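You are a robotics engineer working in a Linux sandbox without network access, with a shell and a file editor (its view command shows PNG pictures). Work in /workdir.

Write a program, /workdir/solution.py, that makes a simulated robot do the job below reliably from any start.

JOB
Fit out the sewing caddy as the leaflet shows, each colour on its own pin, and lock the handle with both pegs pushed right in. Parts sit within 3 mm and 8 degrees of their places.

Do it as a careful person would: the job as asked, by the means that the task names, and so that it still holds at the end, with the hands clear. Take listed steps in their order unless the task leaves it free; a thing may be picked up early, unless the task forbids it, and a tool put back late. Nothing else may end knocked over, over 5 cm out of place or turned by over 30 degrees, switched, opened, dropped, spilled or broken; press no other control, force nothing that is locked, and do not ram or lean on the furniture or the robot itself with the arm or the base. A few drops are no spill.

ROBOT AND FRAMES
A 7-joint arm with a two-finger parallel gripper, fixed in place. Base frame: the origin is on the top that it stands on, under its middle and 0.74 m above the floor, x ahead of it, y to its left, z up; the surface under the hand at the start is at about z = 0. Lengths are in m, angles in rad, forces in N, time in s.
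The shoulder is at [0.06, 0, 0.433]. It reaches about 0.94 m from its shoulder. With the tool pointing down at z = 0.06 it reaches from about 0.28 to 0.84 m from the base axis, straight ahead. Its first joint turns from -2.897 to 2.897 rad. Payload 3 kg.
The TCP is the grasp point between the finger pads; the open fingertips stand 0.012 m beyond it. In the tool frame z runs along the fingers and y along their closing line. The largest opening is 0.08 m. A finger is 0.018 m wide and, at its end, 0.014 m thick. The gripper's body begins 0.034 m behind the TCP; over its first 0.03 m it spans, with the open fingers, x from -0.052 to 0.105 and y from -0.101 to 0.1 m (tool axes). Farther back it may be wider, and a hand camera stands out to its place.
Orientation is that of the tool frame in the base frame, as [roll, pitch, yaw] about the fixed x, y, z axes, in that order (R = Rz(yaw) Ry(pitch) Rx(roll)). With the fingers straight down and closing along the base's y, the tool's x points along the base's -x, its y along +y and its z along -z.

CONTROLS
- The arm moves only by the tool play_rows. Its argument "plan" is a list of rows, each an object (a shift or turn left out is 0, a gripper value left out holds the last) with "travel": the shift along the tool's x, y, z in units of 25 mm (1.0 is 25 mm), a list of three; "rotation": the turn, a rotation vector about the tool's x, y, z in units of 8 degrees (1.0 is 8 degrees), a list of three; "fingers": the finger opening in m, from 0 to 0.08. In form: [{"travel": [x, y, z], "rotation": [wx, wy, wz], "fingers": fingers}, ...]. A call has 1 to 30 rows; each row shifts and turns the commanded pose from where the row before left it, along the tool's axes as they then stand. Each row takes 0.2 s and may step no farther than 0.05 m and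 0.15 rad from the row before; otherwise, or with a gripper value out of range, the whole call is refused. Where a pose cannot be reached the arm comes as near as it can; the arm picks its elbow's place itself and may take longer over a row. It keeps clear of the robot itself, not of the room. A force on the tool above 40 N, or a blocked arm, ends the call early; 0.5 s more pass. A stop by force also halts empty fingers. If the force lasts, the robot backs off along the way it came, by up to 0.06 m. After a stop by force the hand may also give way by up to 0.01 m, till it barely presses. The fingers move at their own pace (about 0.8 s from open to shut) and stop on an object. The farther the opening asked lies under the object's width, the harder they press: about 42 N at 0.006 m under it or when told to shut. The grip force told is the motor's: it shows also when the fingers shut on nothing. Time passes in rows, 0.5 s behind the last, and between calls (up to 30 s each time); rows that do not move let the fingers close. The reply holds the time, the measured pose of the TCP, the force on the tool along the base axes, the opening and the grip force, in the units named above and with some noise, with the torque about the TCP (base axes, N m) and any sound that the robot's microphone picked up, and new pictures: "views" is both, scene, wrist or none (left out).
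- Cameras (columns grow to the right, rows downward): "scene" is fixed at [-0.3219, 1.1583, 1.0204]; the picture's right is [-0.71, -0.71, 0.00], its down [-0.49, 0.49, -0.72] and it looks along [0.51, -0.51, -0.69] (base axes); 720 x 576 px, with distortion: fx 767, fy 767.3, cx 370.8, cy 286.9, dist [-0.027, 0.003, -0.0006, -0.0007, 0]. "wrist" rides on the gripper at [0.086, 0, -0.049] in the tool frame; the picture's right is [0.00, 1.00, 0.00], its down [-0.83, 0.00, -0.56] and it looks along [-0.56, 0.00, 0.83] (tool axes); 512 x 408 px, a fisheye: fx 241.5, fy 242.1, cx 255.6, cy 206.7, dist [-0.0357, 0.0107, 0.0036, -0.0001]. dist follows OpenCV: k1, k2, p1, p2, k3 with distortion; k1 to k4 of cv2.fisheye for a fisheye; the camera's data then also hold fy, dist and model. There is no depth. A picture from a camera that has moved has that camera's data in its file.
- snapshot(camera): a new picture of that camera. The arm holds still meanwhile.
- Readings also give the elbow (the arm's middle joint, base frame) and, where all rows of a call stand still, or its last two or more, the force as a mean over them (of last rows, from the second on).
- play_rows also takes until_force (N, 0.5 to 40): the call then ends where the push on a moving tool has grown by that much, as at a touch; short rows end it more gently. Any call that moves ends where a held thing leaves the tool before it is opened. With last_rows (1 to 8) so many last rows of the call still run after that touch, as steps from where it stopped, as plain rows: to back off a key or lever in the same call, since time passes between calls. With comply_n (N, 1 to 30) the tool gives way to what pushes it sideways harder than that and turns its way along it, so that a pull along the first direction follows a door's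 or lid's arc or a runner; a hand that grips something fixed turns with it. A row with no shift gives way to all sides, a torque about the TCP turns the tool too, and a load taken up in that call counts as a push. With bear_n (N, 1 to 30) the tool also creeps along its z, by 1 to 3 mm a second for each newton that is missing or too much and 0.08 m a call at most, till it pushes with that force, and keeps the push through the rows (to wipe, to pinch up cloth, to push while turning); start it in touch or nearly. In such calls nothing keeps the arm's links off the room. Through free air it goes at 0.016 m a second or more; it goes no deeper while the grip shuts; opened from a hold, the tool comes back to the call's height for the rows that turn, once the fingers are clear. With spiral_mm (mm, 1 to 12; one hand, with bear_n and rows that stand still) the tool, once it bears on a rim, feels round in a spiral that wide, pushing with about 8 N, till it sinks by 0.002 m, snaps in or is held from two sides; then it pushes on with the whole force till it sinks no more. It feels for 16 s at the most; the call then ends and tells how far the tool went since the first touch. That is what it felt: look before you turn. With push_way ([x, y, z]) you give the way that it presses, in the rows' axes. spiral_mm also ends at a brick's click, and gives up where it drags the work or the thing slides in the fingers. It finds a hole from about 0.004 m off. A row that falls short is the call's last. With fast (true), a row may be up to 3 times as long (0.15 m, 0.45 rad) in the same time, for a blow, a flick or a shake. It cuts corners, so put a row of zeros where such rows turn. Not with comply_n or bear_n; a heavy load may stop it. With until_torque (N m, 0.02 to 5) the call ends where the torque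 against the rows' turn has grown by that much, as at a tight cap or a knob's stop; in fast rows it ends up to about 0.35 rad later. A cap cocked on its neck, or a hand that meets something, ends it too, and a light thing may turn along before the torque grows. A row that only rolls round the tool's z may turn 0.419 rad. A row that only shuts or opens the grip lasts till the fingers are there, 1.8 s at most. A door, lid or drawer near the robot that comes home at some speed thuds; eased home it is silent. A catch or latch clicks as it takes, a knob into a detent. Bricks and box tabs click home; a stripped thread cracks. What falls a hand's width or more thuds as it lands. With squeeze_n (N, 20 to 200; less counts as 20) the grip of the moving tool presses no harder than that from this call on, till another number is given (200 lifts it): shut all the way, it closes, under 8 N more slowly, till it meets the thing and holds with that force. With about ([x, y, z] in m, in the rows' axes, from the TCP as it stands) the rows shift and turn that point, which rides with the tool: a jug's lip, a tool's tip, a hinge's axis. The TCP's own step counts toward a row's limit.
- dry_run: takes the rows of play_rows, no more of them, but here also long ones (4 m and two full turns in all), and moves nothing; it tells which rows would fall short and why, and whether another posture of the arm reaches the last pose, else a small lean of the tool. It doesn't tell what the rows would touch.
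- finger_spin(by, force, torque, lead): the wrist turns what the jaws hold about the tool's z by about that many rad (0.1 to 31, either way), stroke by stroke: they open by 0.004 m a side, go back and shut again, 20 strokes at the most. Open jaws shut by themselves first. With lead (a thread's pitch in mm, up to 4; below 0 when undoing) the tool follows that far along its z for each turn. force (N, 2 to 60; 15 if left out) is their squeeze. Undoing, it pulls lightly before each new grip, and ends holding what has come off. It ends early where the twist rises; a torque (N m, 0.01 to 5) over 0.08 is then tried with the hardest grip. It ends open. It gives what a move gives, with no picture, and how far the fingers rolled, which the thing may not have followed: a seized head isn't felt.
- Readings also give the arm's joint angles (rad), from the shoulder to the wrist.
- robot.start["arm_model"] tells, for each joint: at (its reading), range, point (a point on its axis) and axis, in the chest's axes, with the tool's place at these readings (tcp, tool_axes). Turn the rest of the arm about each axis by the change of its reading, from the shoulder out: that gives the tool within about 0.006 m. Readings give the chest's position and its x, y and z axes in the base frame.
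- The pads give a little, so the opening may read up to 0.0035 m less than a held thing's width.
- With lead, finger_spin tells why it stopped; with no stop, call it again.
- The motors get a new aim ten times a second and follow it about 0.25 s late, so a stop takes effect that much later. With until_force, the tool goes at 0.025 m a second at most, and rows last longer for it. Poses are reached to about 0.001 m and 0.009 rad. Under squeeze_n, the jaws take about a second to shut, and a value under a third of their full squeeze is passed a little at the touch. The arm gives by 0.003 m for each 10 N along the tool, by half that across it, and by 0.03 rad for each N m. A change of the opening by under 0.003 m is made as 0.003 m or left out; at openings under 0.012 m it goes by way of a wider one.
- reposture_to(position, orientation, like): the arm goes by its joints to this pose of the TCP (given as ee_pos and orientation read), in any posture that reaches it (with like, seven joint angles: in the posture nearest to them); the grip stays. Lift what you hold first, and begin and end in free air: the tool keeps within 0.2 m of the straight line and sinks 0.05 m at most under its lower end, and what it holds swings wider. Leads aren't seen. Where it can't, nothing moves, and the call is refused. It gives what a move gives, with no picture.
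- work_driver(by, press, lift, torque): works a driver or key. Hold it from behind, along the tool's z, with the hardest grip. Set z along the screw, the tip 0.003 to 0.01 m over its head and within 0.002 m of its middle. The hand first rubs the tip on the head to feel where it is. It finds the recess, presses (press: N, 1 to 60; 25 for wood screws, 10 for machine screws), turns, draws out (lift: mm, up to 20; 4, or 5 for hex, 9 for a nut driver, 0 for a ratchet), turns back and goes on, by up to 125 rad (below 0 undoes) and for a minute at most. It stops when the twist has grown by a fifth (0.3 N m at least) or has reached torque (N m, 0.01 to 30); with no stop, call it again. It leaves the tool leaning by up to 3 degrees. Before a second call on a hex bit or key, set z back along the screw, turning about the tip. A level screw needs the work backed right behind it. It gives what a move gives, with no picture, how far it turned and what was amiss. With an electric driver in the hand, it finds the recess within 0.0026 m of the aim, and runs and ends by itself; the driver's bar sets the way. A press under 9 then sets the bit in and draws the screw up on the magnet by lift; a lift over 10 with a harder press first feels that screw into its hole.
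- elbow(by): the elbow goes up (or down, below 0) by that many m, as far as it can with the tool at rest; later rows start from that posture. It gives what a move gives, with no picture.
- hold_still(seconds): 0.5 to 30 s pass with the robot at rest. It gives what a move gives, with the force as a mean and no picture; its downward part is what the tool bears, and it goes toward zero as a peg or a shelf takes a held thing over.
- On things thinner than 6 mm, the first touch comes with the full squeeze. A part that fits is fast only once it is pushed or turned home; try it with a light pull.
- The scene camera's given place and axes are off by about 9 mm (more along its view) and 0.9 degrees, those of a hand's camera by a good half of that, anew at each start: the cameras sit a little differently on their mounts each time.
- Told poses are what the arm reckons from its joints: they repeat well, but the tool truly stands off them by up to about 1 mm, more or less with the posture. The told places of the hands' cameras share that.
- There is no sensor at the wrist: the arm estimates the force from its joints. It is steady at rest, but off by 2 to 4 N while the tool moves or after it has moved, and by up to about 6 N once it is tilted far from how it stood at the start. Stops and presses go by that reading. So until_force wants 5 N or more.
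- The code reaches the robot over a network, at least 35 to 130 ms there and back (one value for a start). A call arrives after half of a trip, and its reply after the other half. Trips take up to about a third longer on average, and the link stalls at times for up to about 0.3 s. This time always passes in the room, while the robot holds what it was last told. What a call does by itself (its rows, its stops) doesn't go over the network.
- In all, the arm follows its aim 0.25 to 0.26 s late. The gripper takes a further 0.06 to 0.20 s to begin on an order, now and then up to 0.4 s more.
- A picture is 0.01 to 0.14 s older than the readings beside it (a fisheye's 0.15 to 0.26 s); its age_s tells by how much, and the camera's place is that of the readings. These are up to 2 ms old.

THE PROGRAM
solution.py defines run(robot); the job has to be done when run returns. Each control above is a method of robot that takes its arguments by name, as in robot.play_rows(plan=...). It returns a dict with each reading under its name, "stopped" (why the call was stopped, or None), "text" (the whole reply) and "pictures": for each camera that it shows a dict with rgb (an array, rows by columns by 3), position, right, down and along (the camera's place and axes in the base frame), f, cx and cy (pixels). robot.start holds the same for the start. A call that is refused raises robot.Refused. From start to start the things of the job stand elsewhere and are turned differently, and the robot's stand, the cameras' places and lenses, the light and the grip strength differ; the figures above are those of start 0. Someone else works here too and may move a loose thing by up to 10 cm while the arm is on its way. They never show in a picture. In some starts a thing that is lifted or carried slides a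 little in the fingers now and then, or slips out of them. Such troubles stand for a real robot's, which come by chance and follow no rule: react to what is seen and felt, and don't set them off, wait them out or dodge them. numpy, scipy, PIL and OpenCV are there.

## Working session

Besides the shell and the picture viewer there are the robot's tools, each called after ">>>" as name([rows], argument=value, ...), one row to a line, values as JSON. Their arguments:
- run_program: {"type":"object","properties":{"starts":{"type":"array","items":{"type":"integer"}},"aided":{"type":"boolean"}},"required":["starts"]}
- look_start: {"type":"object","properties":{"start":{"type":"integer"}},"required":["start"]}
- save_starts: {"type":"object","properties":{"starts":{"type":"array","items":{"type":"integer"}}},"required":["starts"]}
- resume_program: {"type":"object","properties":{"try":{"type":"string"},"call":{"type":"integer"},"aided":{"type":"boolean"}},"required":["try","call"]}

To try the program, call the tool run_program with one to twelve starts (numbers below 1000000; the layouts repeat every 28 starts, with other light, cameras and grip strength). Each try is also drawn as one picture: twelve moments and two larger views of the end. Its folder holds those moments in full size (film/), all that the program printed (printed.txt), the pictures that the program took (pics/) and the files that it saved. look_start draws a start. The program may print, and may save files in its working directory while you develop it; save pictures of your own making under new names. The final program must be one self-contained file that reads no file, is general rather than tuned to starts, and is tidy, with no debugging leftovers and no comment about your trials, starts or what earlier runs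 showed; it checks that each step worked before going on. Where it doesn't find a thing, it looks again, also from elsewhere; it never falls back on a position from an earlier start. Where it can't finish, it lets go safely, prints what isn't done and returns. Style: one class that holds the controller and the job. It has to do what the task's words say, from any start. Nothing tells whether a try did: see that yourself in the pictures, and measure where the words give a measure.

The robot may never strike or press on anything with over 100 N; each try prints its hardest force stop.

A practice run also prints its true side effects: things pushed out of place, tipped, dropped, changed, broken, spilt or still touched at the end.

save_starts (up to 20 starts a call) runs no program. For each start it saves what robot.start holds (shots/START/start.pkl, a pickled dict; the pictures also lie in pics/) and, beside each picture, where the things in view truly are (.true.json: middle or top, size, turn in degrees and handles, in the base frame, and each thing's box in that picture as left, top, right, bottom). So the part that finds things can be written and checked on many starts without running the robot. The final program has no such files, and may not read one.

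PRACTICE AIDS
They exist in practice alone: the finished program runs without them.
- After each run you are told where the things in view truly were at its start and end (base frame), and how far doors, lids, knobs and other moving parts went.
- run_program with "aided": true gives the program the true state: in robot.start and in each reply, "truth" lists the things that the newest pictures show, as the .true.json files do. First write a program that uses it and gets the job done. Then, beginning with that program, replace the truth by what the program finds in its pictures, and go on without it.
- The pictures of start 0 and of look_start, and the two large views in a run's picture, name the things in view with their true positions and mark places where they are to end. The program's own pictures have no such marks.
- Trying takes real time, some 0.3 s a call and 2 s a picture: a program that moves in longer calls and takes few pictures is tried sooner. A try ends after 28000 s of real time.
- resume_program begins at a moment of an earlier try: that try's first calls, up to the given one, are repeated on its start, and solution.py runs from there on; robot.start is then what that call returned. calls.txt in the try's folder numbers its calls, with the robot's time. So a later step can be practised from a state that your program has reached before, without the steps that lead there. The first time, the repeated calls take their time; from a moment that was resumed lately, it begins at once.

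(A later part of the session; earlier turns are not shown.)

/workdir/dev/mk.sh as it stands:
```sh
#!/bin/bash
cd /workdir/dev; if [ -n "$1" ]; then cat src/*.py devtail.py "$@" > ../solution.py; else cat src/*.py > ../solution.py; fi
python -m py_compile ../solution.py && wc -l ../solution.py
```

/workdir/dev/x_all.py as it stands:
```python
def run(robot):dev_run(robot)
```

```bash
cd /workdir/dev; cat src/40_fit.py src/42_find.py
```

```text
    # ------------------------------------------------------------ seeing

    def view_of(self, picture, on_hand=True):
        """Prepares a picture. For the hand's camera, its told place and the tool's reading are averaged."""
        light = cv2.GaussianBlur((picture["rgb"].astype(np.float32) / 255) ** GAMMA, (0, 0), 0.6)
        tool = blend(self.tool, told_camera(picture) @ inverse(self.told_mount), 0.5) if on_hand else self.tool
        tones = tones_of(light)
        if on_hand not in self.tints:
            self.tints[on_hand] = mat_tone(tones)
        return SimpleNamespace(
            lens=picture, light=light, tones=tones - self.tints[on_hand], grain=grain_of(light), on_hand=on_hand,
            tool=tool, opening=self.opening, nudge=np.zeros(6),
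            slack=slack(0.2, 0.2, 0.07, 0.07) if on_hand else slack(10, 15, 1, 1))

    def look(self):
        """A picture of the hand's camera, taken at rest."""
        self.lead([self.aim] * 2, views="wrist")
        return self.view_of(self.reply["pictures"]["wrist"])

    def camera(self, view):
        return (view.tool @ self.mount if view.on_hand else told_camera(view.lens)) @ twist(view.nudge)

    @staticmethod
    def placed(item, view):
        return view.tool @ item.pose if item.held else item.pose

    def in_sight(self, points, view):
        """Which points lie in the picture and behind no known thing."""
        camera, lens = self.camera(view), view.lens
        pixels, eye = project(lens, camera, points), camera[:3, 3]
        seen = ((pixels > 4) & (pixels < np.array(view.light.shape[1::-1]) - 5)).all(1)
        if view.on_hand:
            seen &= norm(pixels - (lens["cx"], lens["cy"]), axis=1) < 1.01 * lens["f"]
        screens = [(other.shape, self.placed(other, view)) for other in self.things
                   if other.pose is not None and other is not self.table and other is not self.rests]
        for shape, where in screens + [(BODY, view.tool), (fingers(view.opening), view.tool)]:
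            rays = points[seen] - eye
            seen[seen] = cast(shape, where, eye, unit(rays))[0] > norm(rays, axis=1) - 1.5 * MM
        return seen

    def edges(self, item, view, spacing=3.5):
        """The visible points and directions of a thing's outline, about `spacing` pixels apart."""
        if item is self.caddy:
            self.follow_caddy()
        where, eye = self.placed(item, view), self.camera(view)[:3, 3]
        away = max(norm(apply(where, item.shape.middle) - eye), 1.2 * item.shape.radius)
        points, tangents = outline(item.shape, where, eye, spacing * away / view.lens["f"])
        points = apply(where, points)
        seen = self.in_sight(points, view)
        return points[seen], tangents[seen] @ where[:3, :3].T

    def match(self, view, camera, points, tangents, reach):
        """Finds the best edge within `reach` pixels across each outline point.

        Gives how far it is, how that changes as the point moves, and how much it is to be trusted.
        """
        pixels = project(view.lens, camera, points)
        spans = (project(view.lens, camera, points[:, None] + 1e-6 * np.eye(3)) - pixels[:, None]) / 1e-6
        ways = unit((spans * tangents[..., None]).sum(1))
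        normals = ways[:, ::-1] * (1, -1)
        ticks = np.arange(-reach - 1, reach + 1.01, 0.5)
        lines = pixels[:, None] + ticks[:, None] * normals[:, None]
        profile = sum(sample(view.light, lines + side * ways[:, None]) for side in (-1.2, 0, 1.2)) / 3
        profile /= (profile.mean((1, 2), keepdims=True) + 0.003) ** 0.7
        slope = norm(profile[:, 2:] - profile[:, :-2], axis=2)
        before, peak, after = slope[:, :-2], slope[:, 1:-1], slope[:, 2:]
        merit = peak * (peak >= before) * (peak > after) * np.exp(-2 * (ticks[2:-2] / reach) ** 2)
        best = np.arange(len(points)), merit.argmax(1)
        between = 0.25 * (before - after)[best] / ((before - 2 * peak + after)[best] - 1e-9)
        offsets = ticks[2:-2][best[1]] + np.clip(between, -0.5, 0.5)
        trust = np.clip((peak[best] - 0.04) / 0.16, 0, 1) * (merit[best] > 0) / (1 + (4 * offsets / reach) ** 2)
        return offsets, (spans * normals[:, None]).sum(2), trust

    def refine(self, slacks, views, reaches=(4, 3, 2, 1.5), calibrate=False):
        """Fits things, given as pairs with their slack, to the edges in the views.

        With `calibrate`, the place of the hand's camera is fitted too, helped by the finger pads.
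        """
        sigma = np.concatenate([given for _, given in slacks] + [view.slack for view in views]
                               + [slack(6, 8, 0.7, 0.7) if calibrate else FIXED])
        moved = np.array([np.zeros(6) for _ in slacks] + [view.nudge for view in views] + [np.zeros(6)])
        for reach in reaches:
            normal, pull = np.diag(sigma ** -2), -moved.ravel() / sigma ** 2
            pivots = [pose(place=apply(item.pose, item.shape.middle) * (not item.held)) for item, _ in slacks]
            for j, view in enumerate(views, len(slacks)):
                marks = [(*self.edges(item, view), i, item.held) for i, (item, _) in enumerate(slacks)]
                if calibrate and view.on_hand:
                    points, tangents = pad_edges(view.opening)
                    marks.append((apply(view.tool, points), tangents @ view.tool[:3, :3].T, None, True))
                for points, tangents, i, held in marks:
                    camera = view.tool @ self.mount if held and view.on_hand else self.camera(view)
                    offsets, slopes, trust = self.match(view, camera, points, tangents, reach)
                    jacobian = np.zeros((len(points), len(moved), 6))
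                    if i is not None:
                        jacobian[:, i] = levers(view.tool @ pivots[i] if held else pivots[i], points, slopes)
                    jacobian[:, j] = -levers(camera, points, slopes) * (not held)
                    jacobian[:, -1] = -levers(camera, points, slopes) * view.on_hand
                    jacobian = jacobian.reshape(-1, len(sigma))
                    normal += jacobian.T @ (jacobian * trust[:, None])
                    pull += jacobian.T @ (trust * offsets)
            steps = np.linalg.solve(normal, pull).reshape(-1, 6)
            moved += steps
            for (item, _), pivot, step in zip(slacks, pivots, steps):
                item.pose = pivot @ twist(step) @ inverse(pivot) @ item.pose
            for view, nudge in zip(views, moved[len(slacks):]):
                view.nudge = nudge.copy()
            self.mount = self.mount @ twist(steps[-1])

    # ------------------------------------------------------------ finding

    def colour_match(self, item, view, offsets):
        """How well a thing's faces show their colours, less what shows of its own colour around it."""
        camera, where, shape = self.camera(view), self.placed(item, view), item.shape
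        eye, middle = camera[:3, 3], apply(where, shape.middle)
        rays = unit(apply(along(middle - eye, middle), DISC * shape.radius) - eye)
        depth, faces = cast(shape, where, eye, rays)
        spots = eye + rays * np.where(faces < 0, norm(middle - eye), depth)[:, None]
        seen = self.in_sight(spots, view)
        spots, faces, rays = spots[seen], faces[seen], rays[seen]
        if shape is THIMBLE:
            dull = mirrored(shape, where, spots, faces, rays)[:, 2] < 0
            faces[dull & (np.array(shape.colours)[faces] == "shine")] = -1
        tones = sample(view.tones, project(view.lens, camera, spots + offsets[:, None]))
        colours = np.array([COLOURS[name] for name in shape.colours])
        inside = likeness(tones[:, faces >= 0], colours[faces[faces >= 0]]).sum(1)
        beside = likeness(tones[:, faces < 0], np.array(COLOURS[item.mark[0]])).sum(1) if item.mark else 0
        return inside / ((faces >= 0).sum() + beside + 1)

    def agreement(self, item, views, offsets=np.zeros((1, 3)), by_edges=0.5):
        """How well the views show the thing, from 0 to 1, with its pose shifted by each of the offsets.

        A divider's short edges count more: only they tell where it is along its length.
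        """
        edge, colour, count = np.zeros(len(offsets)), np.zeros(len(offsets)), 0
        for view in views:
            points, tangents = self.edges(item, view, max(2.5, 60 * item.shape.radius))
            if len(points) > 4:
                camera = self.camera(view)
                ahead, pixels = (project(view.lens, camera, points + step * tangents) for step in (1e-5, 0))
                dx, dy = unit(ahead - pixels).T
                grain = sample(view.grain, project(view.lens, camera, points + offsets[:, None]))
                weights = 1 + 3 * ("divider" in item.name) * (np.abs(tangents @ self.placed(item, view)[:3, 0]) < 0.5)
                edge += (grain * np.c_[dx * dx - dy * dy, 2 * dx * dy]).sum(2) @ weights
                colour += self.colour_match(item, view, offsets) * weights.sum()
                count += weights.sum()
        return np.maximum(edge, 0) ** by_edges * colour ** (1 - by_edges) / (count + 6 * len(views) + 1)

    def best_of(self, item, views, guesses, offsets, keep=3, by_edges=0.5):
        """Tries the guesses, each shifted by all the offsets, and gives the best poses."""
        tried = []
        for item.pose in guesses:
            scores = self.agreement(item, views, offsets, by_edges)
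            tried.append((scores.max(), shift(*offsets[scores.argmax()]) @ item.pose))
        return [where for _, where in sorted(tried, key=lambda pair: -pair[0])[:keep]]

    def polish(self, item, views, guesses, freedom):
        """Fits the thing from each guess and keeps the best; gives its agreement."""
        fitted = []
        for item.pose in guesses:
            self.refine([(item, freedom)], views, (5, 4, 3, 2))
            fitted.append((self.agreement(item, views)[0], item.pose))
        score, item.pose = max(fitted, key=lambda pair: pair[0])
        return score

    def ground_plan(self, views, heights):
        """Level grids round the robot, and a function that tells how the views agree on a colour there."""
        grid = np.stack(np.meshgrid(*GROUND, heights, indexing="ij"), -1)
        points, sightings, voters = grid.reshape(-1, 3), [], np.full(grid.size // 3, 0.5)
        within = self.mat.pose is None or distance(WORKPLACE, self.mat.pose, points) < 0
        for view in views:
            camera = self.camera(view)
            near = np.flatnonzero(within & (norm(points - camera[:3, 3], axis=1) < (0.55 if view.on_hand else 3)))
            near = near[self.in_sight(points[near], view)]
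            sightings.append((near, sample(view.tones, project(view.lens, camera, points[near]))))
            voters[near] += 1

        def votes(colour):
            total = np.zeros(len(points))
            for seen, tones in sightings:
                total[seen] += likeness(tones, np.array(COLOURS[colour]))
            return (total / voters).reshape(grid.shape[:3]).max(2)

        return grid[:, :, 0] * (1, 1, 0), votes

    @staticmethod
    def best_oblong(grid, evidence, half, hollow=(0, 0)):
        """The level pose at which an oblong of this half length and width, less a hollow, covers most evidence."""
        ticks = np.arange(-round(norm(half) / CELL), round(norm(half) / CELL) + 1) * CELL
        window, fits = np.dstack(np.meshgrid(ticks, ticks, indexing="ij")), []
        for spin in (turn("z", angle) for angle in np.arange(0, 180, 1.5) * DEG):
            outer, inner = ((np.abs(window @ spin[:2, :2]) < size).all(2).astype(float) for size in (half, hollow))
            sums = cv2.filter2D(evidence, -1, outer - inner)
            fits.append((sums.max(), shift(*grid.reshape(-1, 3)[sums.argmax()]) @ spin))
        return max(fits, key=lambda fit: fit[0])[1]

    def find_mat(self, views):
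        """Finds the mat, with the leaflet on it facing the robot; tells whether both show."""
        self.set_mat(None)
        grid, votes = self.ground_plan(views, [MAT_TOP * MM])
        places = self.best_oblong(grid, votes("mat") - 0.7 * votes("table") - 0.05, MAT.boxes[1, 1, :2]) @ HALF_TURNS
        self.set_mat(min(places, key=lambda where: inverse(where)[1, 3]))
        return all(self.agreement(item, views, by_edges=0)[0] > SEEN / 2 for item in (self.mat, self.leaflet))

    def set_mat(self, where):
        self.mat.pose = self.table.pose = self.rests.pose = where
        self.leaflet.pose = None if where is None else where @ LEAFLET_ON_MAT

    def find_caddy(self, views):
        """Finds the caddy afresh by its rim, the same way round as before if it is known; tells whether it shows."""
        last, self.caddy.pose = self.caddy.pose, None
        self.follow_caddy()
        grid, votes = self.ground_plan(views, [MAT_TOP * MM + CADDY_OUTSIDE[2] - 3 * MM])
        places = self.best_oblong(grid, ridges(votes("walnut")), CADDY_OUTSIDE[:2], CADDY_INSIDE) @ HALF_TURNS
        guesses = [shift(z=7.5 * MM) @ place @ turn("z", k * DEG) for place in places for k in (-3, 0, 3)
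                   if last is None or gap(place, last)[1] < 90 * DEG]
        guesses = self.best_of(self.caddy, views, guesses, 3 * SQUARE)
        score = self.polish(self.caddy, views, guesses, slack(5, 3, 2, 3))
        if score < SEEN:
            self.caddy.pose = last
        self.follow_caddy()
        return score >= SEEN

    def follow_caddy(self):
        for part in self.parts:
            if part.fitted is not None:
                part.pose = None if self.caddy.pose is None else self.caddy.pose @ part.fitted

    def find_pads(self, views):
        """Sets the hand's camera roughly, so that the dark pads show where they should."""
        ticks = np.arange(-15, 15.1, 1.5) * MM
        offsets, contrast = np.array(list(product(ticks, repeat=3))), 0
        for view in views:
            points = pad_edges(view.opening)[0] - offsets[:, None]
            outer, inner = (sample(view.tones[..., 2], project(view.lens, self.mount, points + side * PAD_NORMALS))
                            for side in SIDES)
            contrast = contrast + (outer - inner).mean(1)
        self.mount = shift(*offsets[contrast.argmax()]) @ self.mount
        self.refine([], views, (3, 2), calibrate=True)

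    def ground(self, points):
        """How high the table, the mat, its rests or the caddy are at these points."""
        eye = points.mean(0) + 3 * UP
        rays = unit(points - eye)
        return eye[2] + rays[:, 2] * np.min([cast(item.shape, item.pose, eye, rays)[0]
                                             for item in (self.table, self.mat, self.rests, self.caddy)], 0)

    def rested(self, part, axis, place):
        """The pose of a small part with its axis that way, its mark over the place and its foot on the ground."""
        where = along(axis, place - part.mark[1] * MM * axis)
        return shift(z=self.ground(place[None])[0] - apply(where, part.points)[:, 2].min()) @ where

    def vacant(self, places, heights):
        """Which places have no known part, nor the leaflet or the robot's stand, at any of these heights."""
        columns = np.array([places + height * UP for height in heights])
        return np.all([distance(other.shape, other.pose, columns, 0.01).min(0) > 4 * MM for other in self.obstacles()
                       if other.name not in ("table", "mat", "rests", "caddy")], 0)

    def on_mat(self, points):
        return distance(MAT, self.mat.pose, points * (1, 1, 0) + 7 * MM * UP) < 0

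    def over_caddy(self, points):
        return (np.abs(apply(inverse(self.caddy.pose), points)[..., :2]) < CADDY_INSIDE).all(-1)

    def blobs(self, part, grid, votes):
        """The places where a small part's colour shows most as a patch of its size, clear of known things."""
        votes, size = cv2.GaussianBlur(votes(part.mark[0]), (0, 0), 0.7), round(part.shape.radius / CELL) + 1
        ring = cv2.circle(np.zeros((2 * size + 1,) * 2, np.uint8), (size, size), size, 1)
        votes, places = (votes - 0.85 * cv2.dilate(votes, ring)).ravel(), grid.reshape(-1, 3)
        votes *= self.vacant(places, np.arange(0.012, 0.1, 0.015)) * (1 - 0.6 * self.over_caddy(places))
        for _ in range(5):
            best = votes.argmax()
            yield places[best], votes[best]
            votes[norm(places - places[best], axis=1) < 18 * MM] = 0

    def fit_small(self, part, views, place):
        """Fits a small part in any attitude that it could keep at this place; gives its agreement."""
        rough = [self.rested(part, axis, place) for axis in [UP, *SPINS[::3, :3, 0]]]
        mark = part.mark[1] * MM * UP
        place = apply(self.best_of(part, views, rough, 6 * SQUARE, keep=1, by_edges=0.2)[0], mark)
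        level = np.ptp(self.ground(place + part.shape.radius * SPINS[:, :3, 0])) < 2 * MM
        guesses = [self.rested(part, axis, place) for axis in ATTITUDES[:2 + len(SPINS) if level else None]]
        fits = []
        for guess in self.best_of(part, views, guesses, 2.5 * CUBE, keep=4):
            score, axis = self.polish(part, views, [guess], LOOSE), part.pose[:3, 2]
            if abs(axis[2]) > np.cos((30 if level else 6) * DEG):
                upright = self.rested(part, UP * np.sign(axis[2]), apply(part.pose, mark))
                score = self.polish(part, views, [upright], RESTING)
            elif abs(axis[2]) > 0.25:
                score *= 0.6 if level else 0.9
            if distance(CADDY, self.caddy.pose, apply(part.pose, part.points)).min() < -3 * MM:
                score *= 0.5
            if part.shape is PEG and self.over_caddy(part.pose[:3, 3]):
                score *= 0.6
            where, part.pose = part.pose, None
            fits.append((score * self.vacant(apply(where, [mark]), [0])[0], where))
        score, part.pose = max(fits, key=lambda fit: fit[0])
        return score

    def find_small(self, part, views, plan):
        """Tries the part's last place, then the likeliest patches of its colour; gives the best agreement."""
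        fits, places = [], list(self.blobs(part, *plan))
        if part.last is not None:
            places.insert(0, (apply(part.last, part.mark[1] * MM * UP) * (1, 1, 0), max(places[0][1], 0.01)))
        for place, strength in places:
            if fits and (fits[-1][0] > SURE or strength < 0.25 * fits[0][2]):
                break
            fits.append((self.fit_small(part, views, place), part.pose, strength))
        score, part.pose, _ = max(fits, key=lambda fit: fit[0] * max(fit[2], 0) ** 0.2)
        return score

    def fit_long(self, part, views, guesses, freedom):
        """The agreement and pose of a long part's best fit from these guesses; it may not run through a thing."""
        score = self.polish(part, views, guesses, freedom)
        core = apply(part.pose, part.points * (1, 0, 1))
        overlap = sum((distance(other.shape, other.pose, core) < -1.5 * MM).mean()
                      for other in self.obstacles() if other is not part and other is not self.rests)
        return score * max(1 - 4 * overlap, 0), part.pose

    def fit_standing(self, part, views, guess):
        guesses = [guess @ turn("z", k * DEG) for k in (-4, -2, 0, 2, 4)]
        return self.fit_long(part, views, self.best_of(part, views, guesses, 2.5 * SQUARE, keep=2), slack(3, 1, 1, 2))

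    def fit_tumbled(self, part, views, standing):
        """Fits a long part that has fallen over near this standing pose, or on to something there."""
        middle = shift(*part.shape.middle)
        centre = standing @ shift(z=0.06)
        guesses = [centre @ turn("z", yaw * DEG) @ turn("x", roll * DEG) @ inverse(middle)
                   for yaw in range(-21, 22, 3) for roll in (0, 30, -30, 60, -60, 75, -75, 90, -90, 105, -105)]
        offsets = np.array(list(product([0], range(-90, 91, 4), range(-57, 4, 4)))) * MM @ standing[:3, :3].T
        slides = np.array(list(product(range(-44, 45, 2), (-2, 0, 2), (-2, 0, 2)))) * MM @ standing[:3, :3].T
        fits = []
        for rough in self.best_of(part, views, guesses, offsets, keep=6, by_edges=0.3):
            rough = shift(z=max(-apply(rough, part.points)[:, 2].min(), 0)) @ rough
            guesses = [rough @ middle @ turn("y", y * DEG) @ turn("z", z * DEG) @ flip @ inverse(middle)
                       for y, z in [(0, 0), *product((-5, -1.5, 1.5, 5), repeat=2)] for flip in (np.eye(4), FLIP)]
            fits.append(self.fit_long(part, views, self.best_of(part, views, guesses, slides, keep=2), LOOSE))
        return max(fits, key=lambda fit: fit[0])

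    def find_long(self, part, views):
        """Finds a divider or the handle standing in its rest or under its last place; else anywhere, or fallen."""
        places = [self.mat.pose @ part.rest]
        if part.last is not None:
            places.append(shift(*apply(part.last, part.shape.middle)[:2], MAT_TOP * MM)
                          @ turn("z", np.arctan2(*part.last[1::-1, 0])))
        fits = [self.fit_standing(part, views, place) for place in places]
        if part.last is not None:
            fits.append(self.fit_long(part, views, self.best_of(part, views, [part.last], 2 * CUBE, keep=1), LOOSE))
        if max(score for score, _ in fits) < SURE:
            part.pose = None
            top = MAT_TOP * MM + part.points[:, 2].max() - 5 * MM
            grid, votes = self.ground_plan(views, [top])
            evidence = votes(part.shape.colours[0]) * self.vacant(grid, [top]) * self.on_mat(grid)
            where = self.best_oblong(grid, ridges(evidence), (part.points[:, 0].max(), 5 * MM))
            fits.append(self.fit_standing(part, views, shift(z=MAT_TOP * MM) @ where))
        if max(score for score, _ in fits) < SURE:
            fits.append(self.fit_tumbled(part, views, places[-1]))
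        score, part.pose = max(fits, key=lambda fit: fit[0])
        return score

    def fit_seated(self, part, views):
        """Fits a part as being in its seat at any depth, a divider also with one end up; gives its agreement."""
        seat = self.caddy.pose @ part.seat
        axis, tips = seat[:3, 2], np.linspace(-0.5, 0.5, 9) * part.entry / part.points[:, 0].max()
        guesses = [seat @ shift(z=4 * MM) @ turn("y", tip) for tip in (tips if "divider" in part.name else [0])]
        guesses = self.best_of(part, views, guesses, np.arange(-4, part.entry / MM)[:, None] * MM * axis, keep=2)
        score = self.polish(part, views, guesses, np.r_[0.4 * MM + 3 * MM * np.abs(axis), [2 * DEG] * 3])
        if "divider" in part.name and self.off_seat(part)[1] > part.entry - 5 * MM:
            slides = np.arange(-20, 21)[:, None] * MM * part.pose[:3, 0]
            score = self.polish(part, views, self.best_of(part, views, [part.pose], slides, keep=1), RESTING)
        return score

    def find_parts(self, parts, views):
        """Finds these parts in the views; those that don't show are left without a pose."""
        for part in parts:
            part.pose = None
        plan = self.ground_plan(views, np.array([12, 25, 45, 70]) * MM)
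        for part in sorted(parts, key=lambda part: -part.shape.radius):
            fits = [(self.find_small(part, views, plan) if part.mark else self.find_long(part, views), part.pose)]
            if part.last is not None and gap(part.last, self.caddy.pose @ part.seat)[0] < part.entry + 0.03:
                fits.append((1.2 * self.fit_seated(part, views), part.pose))
            score, where = max(fits, key=lambda fit: fit[0])
            part.sure = score > SURE and abs(where[2, 2]) > 0.99 and part.shape is not THIMBLE
            part.pose, part.last = (where, where) if score > SEEN else (None, part.last)

    def track(self, item, views, ways, freedom, by_edges=0.8):
        """Refits a thing that may have slid a little along these ways; gives its agreement."""
        offsets = np.array(list(product(range(-9, 10), repeat=len(ways)))) @ ways * 1.5 * MM
        scores = self.agreement(item, views, offsets @ views[0].tool[:3, :3].T if item.held else offsets)
        slid = shift(*offsets[scores.argmax()]) @ item.pose
        score = self.polish(item, views, [item.pose], freedom)
        stayed = item.pose
        if gap(slid, stayed)[0] > (1 if item is self.caddy else 2.5) * MM:
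            if self.polish(item, views, [slid], np.maximum(freedom, RESTING)) < 1.12 * score:
                item.pose = stayed
        return self.agreement(item, views, by_edges=by_edges)[0]
```

```bash
cd /workdir/dev; ./mk.sh x_all.py
```

```text
1897 ../solution.py
```

>>> run_program(starts=[347,354,355,361,336,344,362,366], aided=true)

```text
start 347: the program ran to its end; ended at 1641 s after 634 calls; force stops 0; side effects: none; picture: runs/050_start347/film.png
truly, at the start (base frame, m): sewing caddy middle [0.275, 0.488, 0.042], turned 90.0 degrees; long divider middle [0.433, 0.5, 0.027], turned -90.0 degrees; cross divider middle [0.373, 0.775, 0.027], turned 0.0 degrees; cross divider middle [0.373, 0.715, 0.027], turned 0.0 degrees; red cotton reel middle [0.343, 0.241, 0.035], turned -42.0 degrees; orange cotton reel middle [0.427, 0.288, 0.035], turned -49.0 degrees; yellow cotton reel middle [0.438, 0.225, 0.035], turned -90.0 degrees; green cotton reel middle [0.432, 0.339, 0.035], turned -167.0 degrees; blue cotton reel middle [0.284, 0.252, 0.035], turned 125.0 degrees; purple cotton reel middle [0.166, 0.289, 0.035], turned -121.0 degrees; wound bobbin middle [0.31, 0.176, 0.015], turned 177.0 degrees; pincushion middle [0.213, 0.185, 0.038], turned -90.0 degrees; needle case middle [0.428, 0.16, 0.046], turned -90.0 degrees; steel thimble middle [0.365, 0.116, 0.01], turned 9.0 degrees; carrying handle middle [0.328, 0.838, 0.072], turned 0.0 degrees; locking peg middle [0.182, 0.733, 0.018], turned 123.0 degrees
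truly, at the end (base frame, m): sewing caddy middle [0.275, 0.49, 0.042], turned 90.0 degrees; long divider middle [0.275, 0.49, 0.047], turned -90.0 degrees; cross divider middle [0.275, 0.448, 0.047], turned 0.0 degrees; cross divider middle [0.275, 0.532, 0.047], turned 0.0 degrees; red cotton reel middle [0.233, 0.388, 0.055], turned -86.0 degrees; orange cotton reel middle [0.233, 0.425, 0.055], turned -7.0 degrees; yellow cotton reel middle [0.233, 0.47, 0.055], turned -71.0 degrees; green cotton reel middle [0.232, 0.508, 0.055], turned -106.0 degrees; blue cotton reel middle [0.232, 0.554, 0.055], turned 170.0 degrees; purple cotton reel middle [0.232, 0.592, 0.055], turned 42.0 degrees; wound bobbin middle [0.317, 0.573, 0.065], turned 73.0 degrees; pincushion middle [0.317, 0.408, 0.058], turned -100.0 degrees; needle case middle [0.318, 0.472, 0.066], turned -44.0 degrees; steel thimble middle [0.317, 0.512, 0.067], turned 115.0 degrees; carrying handle middle [0.276, 0.49, 0.088], turned -90.0 degrees; locking peg middle [0.274, 0.637, 0.045], turned 91.0 degrees
Trying again: the yellow reel slipped out of the fingers.
Trying again: the pincushion is not where it had been.
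The caddy is fitted out and its handle locked.

start 354: the program ran to its end; ended at 2408 s after 819 calls; force stops 0; side effects: none; picture: runs/050_start354/film.png
truly, at the start (base frame, m): sewing caddy middle [0.542, -0.188, 0.038], turned -81.0 degrees; long divider middle [0.5, -0.383, 0.027], turned 180.0 degrees; cross divider middle [0.775, -0.323, 0.027], turned -90.0 degrees; cross divider middle [0.715, -0.323, 0.027], turned -90.0 degrees; red cotton reel middle [0.225, -0.313, 0.035], turned 180.0 degrees; orange cotton reel middle [0.277, -0.119, 0.035], turned -51.0 degrees; yellow cotton reel middle [0.21, -0.401, 0.035], turned -119.0 degrees; green cotton reel middle [0.329, -0.271, 0.035], turned -26.0 degrees; blue cotton reel middle [0.225, -0.238, 0.035], turned 180.0 degrees; purple cotton reel middle [0.287, -0.201, 0.035], turned -78.0 degrees; wound bobbin middle [0.143, -0.225, 0.015], turned 98.0 degrees; pincushion middle [0.185, -0.163, 0.038], turned 180.0 degrees; needle case middle [0.16, -0.378, 0.046], turned 180.0 degrees; steel thimble middle [0.159, -0.331, 0.021], turned -165.0 degrees; carrying handle middle [0.838, -0.278, 0.072], turned -90.0 degrees; locking peg middle [0.721, -0.164, 0.026], turned 0.0 degrees
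truly, at the end (base frame, m): sewing caddy middle [0.542, -0.188, 0.038], turned -81.0 degrees; long divider middle [0.542, -0.188, 0.043], turned -81.0 degrees; cross divider middle [0.536, -0.147, 0.041], turned -171.0 degrees; cross divider middle [0.548, -0.23, 0.045], turned 9.0 degrees; red cotton reel middle [0.569, -0.081, 0.047], turned 98.0 degrees; orange cotton reel middle [0.574, -0.118, 0.048], turned -102.0 degrees; yellow cotton reel middle [0.582, -0.162, 0.05], turned 175.0 degrees; green cotton reel middle [0.588, -0.2, 0.052], turned -77.0 degrees; blue cotton reel middle [0.595, -0.244, 0.053], turned 158.0 degrees; purple cotton reel middle [0.6, -0.282, 0.055], turned -115.0 degrees; wound bobbin middle [0.513, -0.276, 0.066], turned 46.0 degrees; pincushion middle [0.488, -0.112, 0.05], turned -66.0 degrees; needle case middle [0.497, -0.176, 0.061], turned -111.0 degrees; steel thimble middle [0.503, -0.215, 0.063], turned -141.0 degrees; carrying handle middle [0.542, -0.187, 0.084], turned -81.0 degrees; locking peg middle [0.722, -0.164, 0.026], turned -1.0 degrees
Trying again: the peg slipped out of the fingers.
Trying again: the peg is not to be seen.
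Trying again: there is no way to grasp the peg.
Trying again: the peg is not to be seen.
Trying again: there is no way to grasp the peg.
Trying again: there is no way to grasp the peg.
Trying again: there is no way to grasp the peg.
Trying again: there is no way to grasp the peg.
Trying again: there is no way to grasp the peg.
Trying again: there is no way to grasp the peg.
Trying again: there is no way to grasp the peg.
Trying again: there is no way to grasp the peg.
Giving up: no attempt is left.
Not fitted: peg, peg.

start 355: the program ran to its end; ended at 1530 s after 580 calls; force stops 0; side effects: none; picture: runs/050_start355/film.png
truly, at the start (base frame, m): sewing caddy middle [0.299, 0.512, 0.042], turned 82.0 degrees; long divider middle [0.433, 0.5, 0.027], turned -90.0 degrees; cross divider middle [0.373, 0.775, 0.027], turned 0.0 degrees; cross divider middle [0.373, 0.715, 0.027], turned 0.0 degrees; red cotton reel middle [0.359, 0.252, 0.035], turned -133.0 degrees; orange cotton reel middle [0.24, 0.316, 0.035], turned -106.0 degrees; yellow cotton reel middle [0.412, 0.241, 0.035], turned -161.0 degrees; green cotton reel middle [0.372, 0.31, 0.035], turned -84.0 degrees; blue cotton reel middle [0.288, 0.225, 0.035], turned -90.0 degrees; purple cotton reel middle [0.448, 0.343, 0.035], turned 6.0 degrees; wound bobbin middle [0.267, 0.149, 0.015], turned 114.0 degrees; pincushion middle [0.213, 0.185, 0.038], turned -90.0 degrees; needle case middle [0.341, 0.179, 0.046], turned -97.0 degrees; steel thimble middle [0.362, 0.117, 0.01], turned -180.0 degrees; carrying handle middle [0.328, 0.838, 0.072], turned 0.0 degrees; locking peg middle [0.159, 0.733, 0.013], turned -172.0 degrees
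truly, at the end (base frame, m): sewing caddy middle [0.298, 0.512, 0.042], turned 82.0 degrees; long divider middle [0.298, 0.512, 0.047], turned -98.0 degrees; cross divider middle [0.292, 0.471, 0.047], turned -8.0 degrees; cross divider middle [0.304, 0.554, 0.047], turned -8.0 degrees; red cotton reel middle [0.241, 0.418, 0.055], turned -171.0 degrees; orange cotton reel middle [0.247, 0.456, 0.055], turned -99.0 degrees; yellow cotton reel middle [0.253, 0.499, 0.055], turned 71.0 degrees; green cotton reel middle [0.259, 0.537, 0.055], turned 148.0 degrees; blue cotton reel middle [0.265, 0.582, 0.055], turned 172.0 degrees; purple cotton reel middle [0.27, 0.619, 0.055], turned 43.0 degrees; wound bobbin middle [0.351, 0.589, 0.066], turned -59.0 degrees; pincushion middle [0.328, 0.425, 0.058], turned 82.0 degrees; needle case middle [0.338, 0.489, 0.066], turned 90.0 degrees; steel thimble middle [0.342, 0.527, 0.067], turned -55.0 degrees; carrying handle middle [0.299, 0.512, 0.088], turned -98.0 degrees; locking peg middle [0.319, 0.658, 0.045], turned 82.0 degrees
Trying again: the orange reel is not where it had been.
The caddy is fitted out and its handle locked.

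start 361: the program ran to its end; ended at 1639 s after 616 calls; force stops 0; side effects: none; picture: runs/050_start361/film.png
truly, at the start (base frame, m): sewing caddy middle [0.523, -0.207, 0.042], turned -84.0 degrees; long divider middle [0.5, -0.383, 0.027], turned 180.0 degrees; cross divider middle [0.775, -0.323, 0.027], turned -90.0 degrees; cross divider middle [0.715, -0.323, 0.027], turned -90.0 degrees; red cotton reel middle [0.241, -0.292, 0.035], turned -156.0 degrees; orange cotton reel middle [0.368, -0.293, 0.035], turned -145.0 degrees; yellow cotton reel middle [0.245, -0.391, 0.035], turned -101.0 degrees; green cotton reel middle [0.388, -0.05, 0.026], turned -88.0 degrees; blue cotton reel middle [0.254, -0.24, 0.035], turned -86.0 degrees; purple cotton reel middle [0.29, -0.388, 0.035], turned 180.0 degrees; wound bobbin middle [0.144, -0.271, 0.015], turned 95.0 degrees; pincushion middle [0.185, -0.163, 0.038], turned 180.0 degrees; needle case middle [0.094, -0.359, 0.011], turned 91.0 degrees; steel thimble middle [0.16, -0.308, 0.021], turned 180.0 degrees; carrying handle middle [0.838, -0.278, 0.072], turned -90.0 degrees; locking peg middle [0.721, -0.164, 0.026], turned 0.0 degrees
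truly, at the end (base frame, m): sewing caddy middle [0.532, -0.201, 0.038], turned -88.0 degrees; long divider middle [0.532, -0.2, 0.043], turned -88.0 degrees; cross divider middle [0.53, -0.158, 0.041], turned -178.0 degrees; cross divider middle [0.533, -0.242, 0.045], turned 2.0 degrees; red cotton reel middle [0.571, -0.097, 0.047], turned 174.0 degrees; orange cotton reel middle [0.572, -0.135, 0.048], turned 39.0 degrees; yellow cotton reel middle [0.574, -0.18, 0.05], turned -161.0 degrees; green cotton reel middle [0.575, -0.218, 0.052], turned -162.0 degrees; blue cotton reel middle [0.577, -0.263, 0.053], turned 51.0 degrees; purple cotton reel middle [0.578, -0.301, 0.055], turned 110.0 degrees; wound bobbin middle [0.492, -0.283, 0.064], turned -129.0 degrees; pincushion middle [0.487, -0.117, 0.05], turned -88.0 degrees; needle case middle [0.489, -0.183, 0.061], turned 7.0 degrees; steel thimble middle [0.49, -0.221, 0.063], turned -14.0 degrees; carrying handle middle [0.531, -0.198, 0.084], turned 92.0 degrees; locking peg middle [0.536, -0.348, 0.047], turned -88.0 degrees
Trying again: the caddy was not where it had been.
The caddy is fitted out and its handle locked.

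start 336: the program ran to its end; ended at 1496 s after 614 calls; force stops 0; side effects: none; picture: runs/050_start336/film.png
truly, at the start (base frame, m): sewing caddy middle [0.278, 0.5, 0.042], turned -90.0 degrees; long divider middle [0.433, 0.5, 0.027], turned -90.0 degrees; cross divider middle [0.373, 0.775, 0.027], turned 0.0 degrees; cross divider middle [0.373, 0.715, 0.027], turned 0.0 degrees; red cotton reel middle [0.363, 0.225, 0.035], turned -90.0 degrees; orange cotton reel middle [0.325, 0.317, 0.035], turned 68.0 degrees; yellow cotton reel middle [0.427, 0.252, 0.035], turned 149.0 degrees; green cotton reel middle [0.174, 0.278, 0.035], turned 88.0 degrees; blue cotton reel middle [0.303, 0.227, 0.035], turned 52.0 degrees; purple cotton reel middle [0.414, 0.344, 0.035], turned -16.0 degrees; wound bobbin middle [0.293, 0.16, 0.015], turned -90.0 degrees; pincushion middle [0.213, 0.185, 0.038], turned -90.0 degrees; needle case middle [0.428, 0.16, 0.046], turned -90.0 degrees; steel thimble middle [0.358, 0.16, 0.021], turned -90.0 degrees; carrying handle middle [0.328, 0.838, 0.072], turned 0.0 degrees; locking peg middle [0.233, 0.721, 0.022], turned 34.0 degrees
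truly, at the end (base frame, m): sewing caddy middle [0.278, 0.502, 0.042], turned -90.0 degrees; long divider middle [0.278, 0.502, 0.047], turned -90.0 degrees; cross divider middle [0.278, 0.544, 0.047], turned 0.0 degrees; cross divider middle [0.278, 0.46, 0.047], turned -180.0 degrees; red cotton reel middle [0.321, 0.605, 0.055], turned -11.0 degrees; orange cotton reel middle [0.321, 0.566, 0.055], turned -56.0 degrees; yellow cotton reel middle [0.321, 0.521, 0.055], turned 148.0 degrees; green cotton reel middle [0.321, 0.483, 0.055], turned -79.0 degrees; blue cotton reel middle [0.322, 0.439, 0.055], turned 98.0 degrees; purple cotton reel middle [0.321, 0.401, 0.055], turned 43.0 degrees; wound bobbin middle [0.236, 0.42, 0.067], turned 165.0 degrees; pincushion middle [0.236, 0.586, 0.058], turned -90.0 degrees; needle case middle [0.236, 0.521, 0.066], turned 106.0 degrees; steel thimble middle [0.236, 0.482, 0.067], turned 135.0 degrees; carrying handle middle [0.278, 0.502, 0.088], turned -90.0 degrees; locking peg middle [0.278, 0.65, 0.045], turned 90.0 degrees
Trying again: the cross divider slipped out of the fingers.
The caddy is fitted out and its handle locked.

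start 344: the program ran to its end; ended at 1411 s after 563 calls; force stops 0; side effects: none; picture: runs/050_start344/film.png
truly, at the start (base frame, m): sewing caddy middle [0.5, -0.228, 0.042], turned 180.0 degrees; long divider middle [0.5, -0.383, 0.027], turned 180.0 degrees; cross divider middle [0.775, -0.323, 0.027], turned -90.0 degrees; cross divider middle [0.715, -0.323, 0.027], turned -90.0 degrees; red cotton reel middle [0.107, -0.256, 0.015], turned 89.0 degrees; orange cotton reel middle [0.307, -0.176, 0.035], turned 9.0 degrees; yellow cotton reel middle [0.247, -0.356, 0.035], turned -84.0 degrees; green cotton reel middle [0.304, -0.335, 0.035], turned 153.0 degrees; blue cotton reel middle [0.239, -0.269, 0.035], turned -99.0 degrees; purple cotton reel middle [0.29, -0.388, 0.035], turned 180.0 degrees; wound bobbin middle [0.184, -0.259, 0.015], turned -165.0 degrees; pincushion middle [0.185, -0.163, 0.038], turned 180.0 degrees; needle case middle [0.165, -0.33, 0.046], turned -27.0 degrees; steel thimble middle [0.169, -0.22, 0.021], turned 4.0 degrees; carrying handle middle [0.838, -0.278, 0.072], turned -90.0 degrees; locking peg middle [0.737, -0.113, 0.018], turned 17.0 degrees
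truly, at the end (base frame, m): sewing caddy middle [0.501, -0.228, 0.042], turned -180.0 degrees; long divider middle [0.501, -0.228, 0.047], turned 180.0 degrees; cross divider middle [0.543, -0.228, 0.047], turned 90.0 degrees; cross divider middle [0.46, -0.228, 0.047], turned -90.0 degrees; red cotton reel middle [0.604, -0.271, 0.055], turned 96.0 degrees; orange cotton reel middle [0.565, -0.271, 0.055], turned -146.0 degrees; yellow cotton reel middle [0.52, -0.271, 0.055], turned -11.0 degrees; green cotton reel middle [0.482, -0.271, 0.055], turned -132.0 degrees; blue cotton reel middle [0.438, -0.271, 0.055], turned -11.0 degrees; purple cotton reel middle [0.399, -0.271, 0.055], turned -104.0 degrees; wound bobbin middle [0.419, -0.187, 0.065], turned 150.0 degrees; pincushion middle [0.584, -0.186, 0.058], turned -75.0 degrees; needle case middle [0.518, -0.186, 0.066], turned -178.0 degrees; steel thimble middle [0.48, -0.186, 0.067], turned 64.0 degrees; carrying handle middle [0.501, -0.228, 0.088], turned 0.0 degrees; locking peg middle [0.648, -0.228, 0.045], turned 0.0 degrees
The caddy is fitted out and its handle locked.

start 362: the program ran to its end; ended at 1815 s after 668 calls; force stops 0; side effects: none; picture: runs/050_start362/film.png
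truly, at the start (base frame, m): sewing caddy middle [0.5, -0.228, 0.042], turned 180.0 degrees; long divider middle [0.5, -0.383, 0.027], turned 180.0 degrees; cross divider middle [0.775, -0.323, 0.027], turned -90.0 degrees; cross divider middle [0.715, -0.323, 0.027], turned -90.0 degrees; red cotton reel middle [0.205, -0.302, 0.035], turned 138.0 degrees; orange cotton reel middle [0.35, -0.093, 0.026], turned -6.0 degrees; yellow cotton reel middle [0.225, -0.388, 0.035], turned 180.0 degrees; green cotton reel middle [0.313, -0.239, 0.035], turned -165.0 degrees; blue cotton reel middle [0.226, -0.218, 0.035], turned -11.0 degrees; purple cotton reel middle [0.276, -0.385, 0.035], turned 108.0 degrees; wound bobbin middle [0.16, -0.243, 0.015], turned 180.0 degrees; pincushion middle [0.185, -0.163, 0.038], turned 180.0 degrees; needle case middle [0.093, -0.393, 0.011], turned 88.0 degrees; steel thimble middle [0.121, -0.294, 0.01], turned -87.0 degrees; carrying handle middle [0.838, -0.278, 0.072], turned -90.0 degrees; locking peg middle [0.719, -0.128, 0.018], turned 24.0 degrees
truly, at the end (base frame, m): sewing caddy middle [0.498, -0.228, 0.042], turned -180.0 degrees; long divider middle [0.497, -0.228, 0.047], turned -180.0 degrees; cross divider middle [0.539, -0.228, 0.047], turned 90.0 degrees; cross divider middle [0.456, -0.228, 0.047], turned -90.0 degrees; red cotton reel middle [0.6, -0.27, 0.055], turned -27.0 degrees; orange cotton reel middle [0.562, -0.271, 0.055], turned 69.0 degrees; yellow cotton reel middle [0.518, -0.271, 0.055], turned 121.0 degrees; green cotton reel middle [0.479, -0.27, 0.055], turned 135.0 degrees; blue cotton reel middle [0.434, -0.271, 0.055], turned 169.0 degrees; purple cotton reel middle [0.396, -0.271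, 0.055], turned 94.0 degrees; wound bobbin middle [0.414, -0.186, 0.067], turned 1.0 degrees; pincushion middle [0.581, -0.185, 0.058], turned -74.0 degrees; needle case middle [0.515, -0.186, 0.066], turned 153.0 degrees; steel thimble middle [0.477, -0.186, 0.067], turned 51.0 degrees; carrying handle middle [0.497, -0.227, 0.088], turned -180.0 degrees; locking peg middle [0.645, -0.227, 0.045], turned 1.0 degrees
Trying again: the bobbin did not come between the fingers.
The caddy is fitted out and its handle locked.

start 366: the program ran to its end; ended at 1614 s after 633 calls; force stops 0; side effects: none; picture: runs/050_start366/film.png
truly, at the start (base frame, m): sewing caddy middle [0.49, -0.229, 0.042], turned -180.0 degrees; long divider middle [0.49, -0.384, 0.027], turned -180.0 degrees; cross divider middle [0.765, -0.323, 0.027], turned -90.0 degrees; cross divider middle [0.705, -0.323, 0.027], turned -90.0 degrees; red cotton reel middle [0.203, -0.305, 0.035], turned 85.0 degrees; orange cotton reel middle [0.291, -0.134, 0.035], turned 165.0 degrees; yellow cotton reel middle [0.215, -0.389, 0.035], turned -180.0 degrees; green cotton reel middle [0.269, -0.338, 0.035], turned 141.0 degrees; blue cotton reel middle [0.215, -0.239, 0.035], turned -180.0 degrees; purple cotton reel middle [0.28, -0.389, 0.035], turned -180.0 degrees; wound bobbin middle [0.15, -0.244, 0.015], turned -180.0 degrees; pincushion middle [0.175, -0.164, 0.038], turned -180.0 degrees; needle case middle [0.15, -0.379, 0.046], turned -180.0 degrees; steel thimble middle [0.15, -0.309, 0.021], turned -180.0 degrees; carrying handle middle [0.828, -0.278, 0.072], turned -90.0 degrees; locking peg middle [0.727, -0.085, 0.009], turned 65.0 degrees
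truly, at the end (base frame, m): sewing caddy middle [0.489, -0.229, 0.042], turned -180.0 degrees; long divider middle [0.489, -0.229, 0.047], turned -180.0 degrees; cross divider middle [0.531, -0.229, 0.047], turned 90.0 degrees; cross divider middle [0.447, -0.229, 0.047], turned -90.0 degrees; red cotton reel middle [0.592, -0.271, 0.055], turned 175.0 degrees; orange cotton reel middle [0.553, -0.271, 0.055], turned -165.0 degrees; yellow cotton reel middle [0.508, -0.271, 0.055], turned -180.0 degrees; green cotton reel middle [0.471, -0.272, 0.055], turned -145.0 degrees; blue cotton reel middle [0.426, -0.272, 0.055], turned -121.0 degrees; purple cotton reel middle [0.387, -0.271, 0.055], turned -108.0 degrees; wound bobbin middle [0.407, -0.186, 0.065], turned -150.0 degrees; pincushion middle [0.573, -0.186, 0.058], turned -75.0 degrees; needle case middle [0.508, -0.186, 0.066], turned 135.0 degrees; steel thimble middle [0.469, -0.187, 0.067], turned 60.0 degrees; carrying handle middle [0.489, -0.228, 0.088], turned 0.0 degrees; locking peg middle [0.637, -0.228, 0.045], turned 0.0 degrees
Trying again: the cross divider slipped out of the fingers.
Trying again: the purple reel slipped out of the fingers.
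The caddy is fitted out and its handle locked.
```

```bash
cd /workdir/dev; awk '/^== peg/{f=1} f' ../runs/050_start354/trace.txt | grep -v "None$" | cut -c1-190 | head -70; grep -n "peg" ../runs/050_start354/trace.txt | head -3
```

```text
== peg #400 t1033 s170
  search peg #400 t1033 s171
    found s172 cpu 4
      peg 0.57 err[-336.5   79.3  -17.2] tilt 93/7
  plan peg cpu 7 cost 13.2 hold [  7.   0.  11. 180.  90.   0.] pick cost 2.6 tilt 3 errand 7.0
  take peg #414 t1068 s173
    track peg  0.52 err[-336.7   79.   -17.3] tilt 93/7 s174
    width 6.4 force 21.2
  set_down peg #423 t1118 s175
      #425 reposture_to the held thing left the tool; the commanded pose is now the measured o  F [-2.0, -0.8, 0.6]
    LOSE peg slipped out of the fingers #425 t1124 s176
  recover #425 t1124
== peg #427 t1128 s177
  search peg #427 t1128 s178
    found s179 cpu 8
      peg 0.00 none
    found s180 cpu 20
      peg 0.00 none
    found s181 cpu 7
      peg 0.00 none
    found s182 cpu 9
      peg 0.00 none
    found s183 cpu 8
      peg 0.00 none
    found s184 cpu 10
      peg 0.00 none
    found s185 cpu 9
      peg 0.00 none
    FAIL the peg is not to be seen
  recover #540 t1454
== peg #540 t1454 s186
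  search peg #540 t1454 s187
    found s188 cpu 9
      peg 0.00 none
    found s189 cpu 19
      peg 0.00 none
    found s190 cpu 6
      peg 0.24 err[-554.1  164.1  -21.6] tilt 90/7
  make_way peg #603 t1626 s191
    shove_cost [45.  0.  0.] inf cpu 13
    shove_cost [ 0. 45.  0.] inf cpu 12
    shove_cost [-45.   0.   0.] inf cpu 12
    shove_cost [ -0. -45.   0.] inf cpu 11
    FAIL there is no way to grasp the peg
  recover #603 t1626
== peg #603 t1626 s192
  search peg #603 t1626 s193
    found s194 cpu 4
      peg 0.00 none
    found s195 cpu 16
      peg 0.00 none
    found s196 cpu 7
      peg 0.00 none
    found s197 cpu 7
      peg 0.00 none
    found s198 cpu 7
      peg 0.00 none
    found s199 cpu 8
      peg 0.00 none
    found s200 cpu 7
      peg 0.00 none
    FAIL the peg is not to be seen
  recover #711 t1950
== peg #711 t1950 s201
  search peg #711 t1950 s202
    found s203 cpu 5
      peg 0.30 err[-592.9  288.   -18.7] tilt 82/7
  make_way peg #718 t1972 s204
    shove_cost [45.  0.  0.] inf cpu 13
    shove_cost [ 0. 45.  0.] inf cpu 14
17:      peg 0.39 err[-335.7   79.2  -15.6] tilt 93/4
18:      peg 0.40 err[-0.   0.5 -0.5] tilt 93/4
244:  -> cpu 15 ['handle', 'peg', 'peg']
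```

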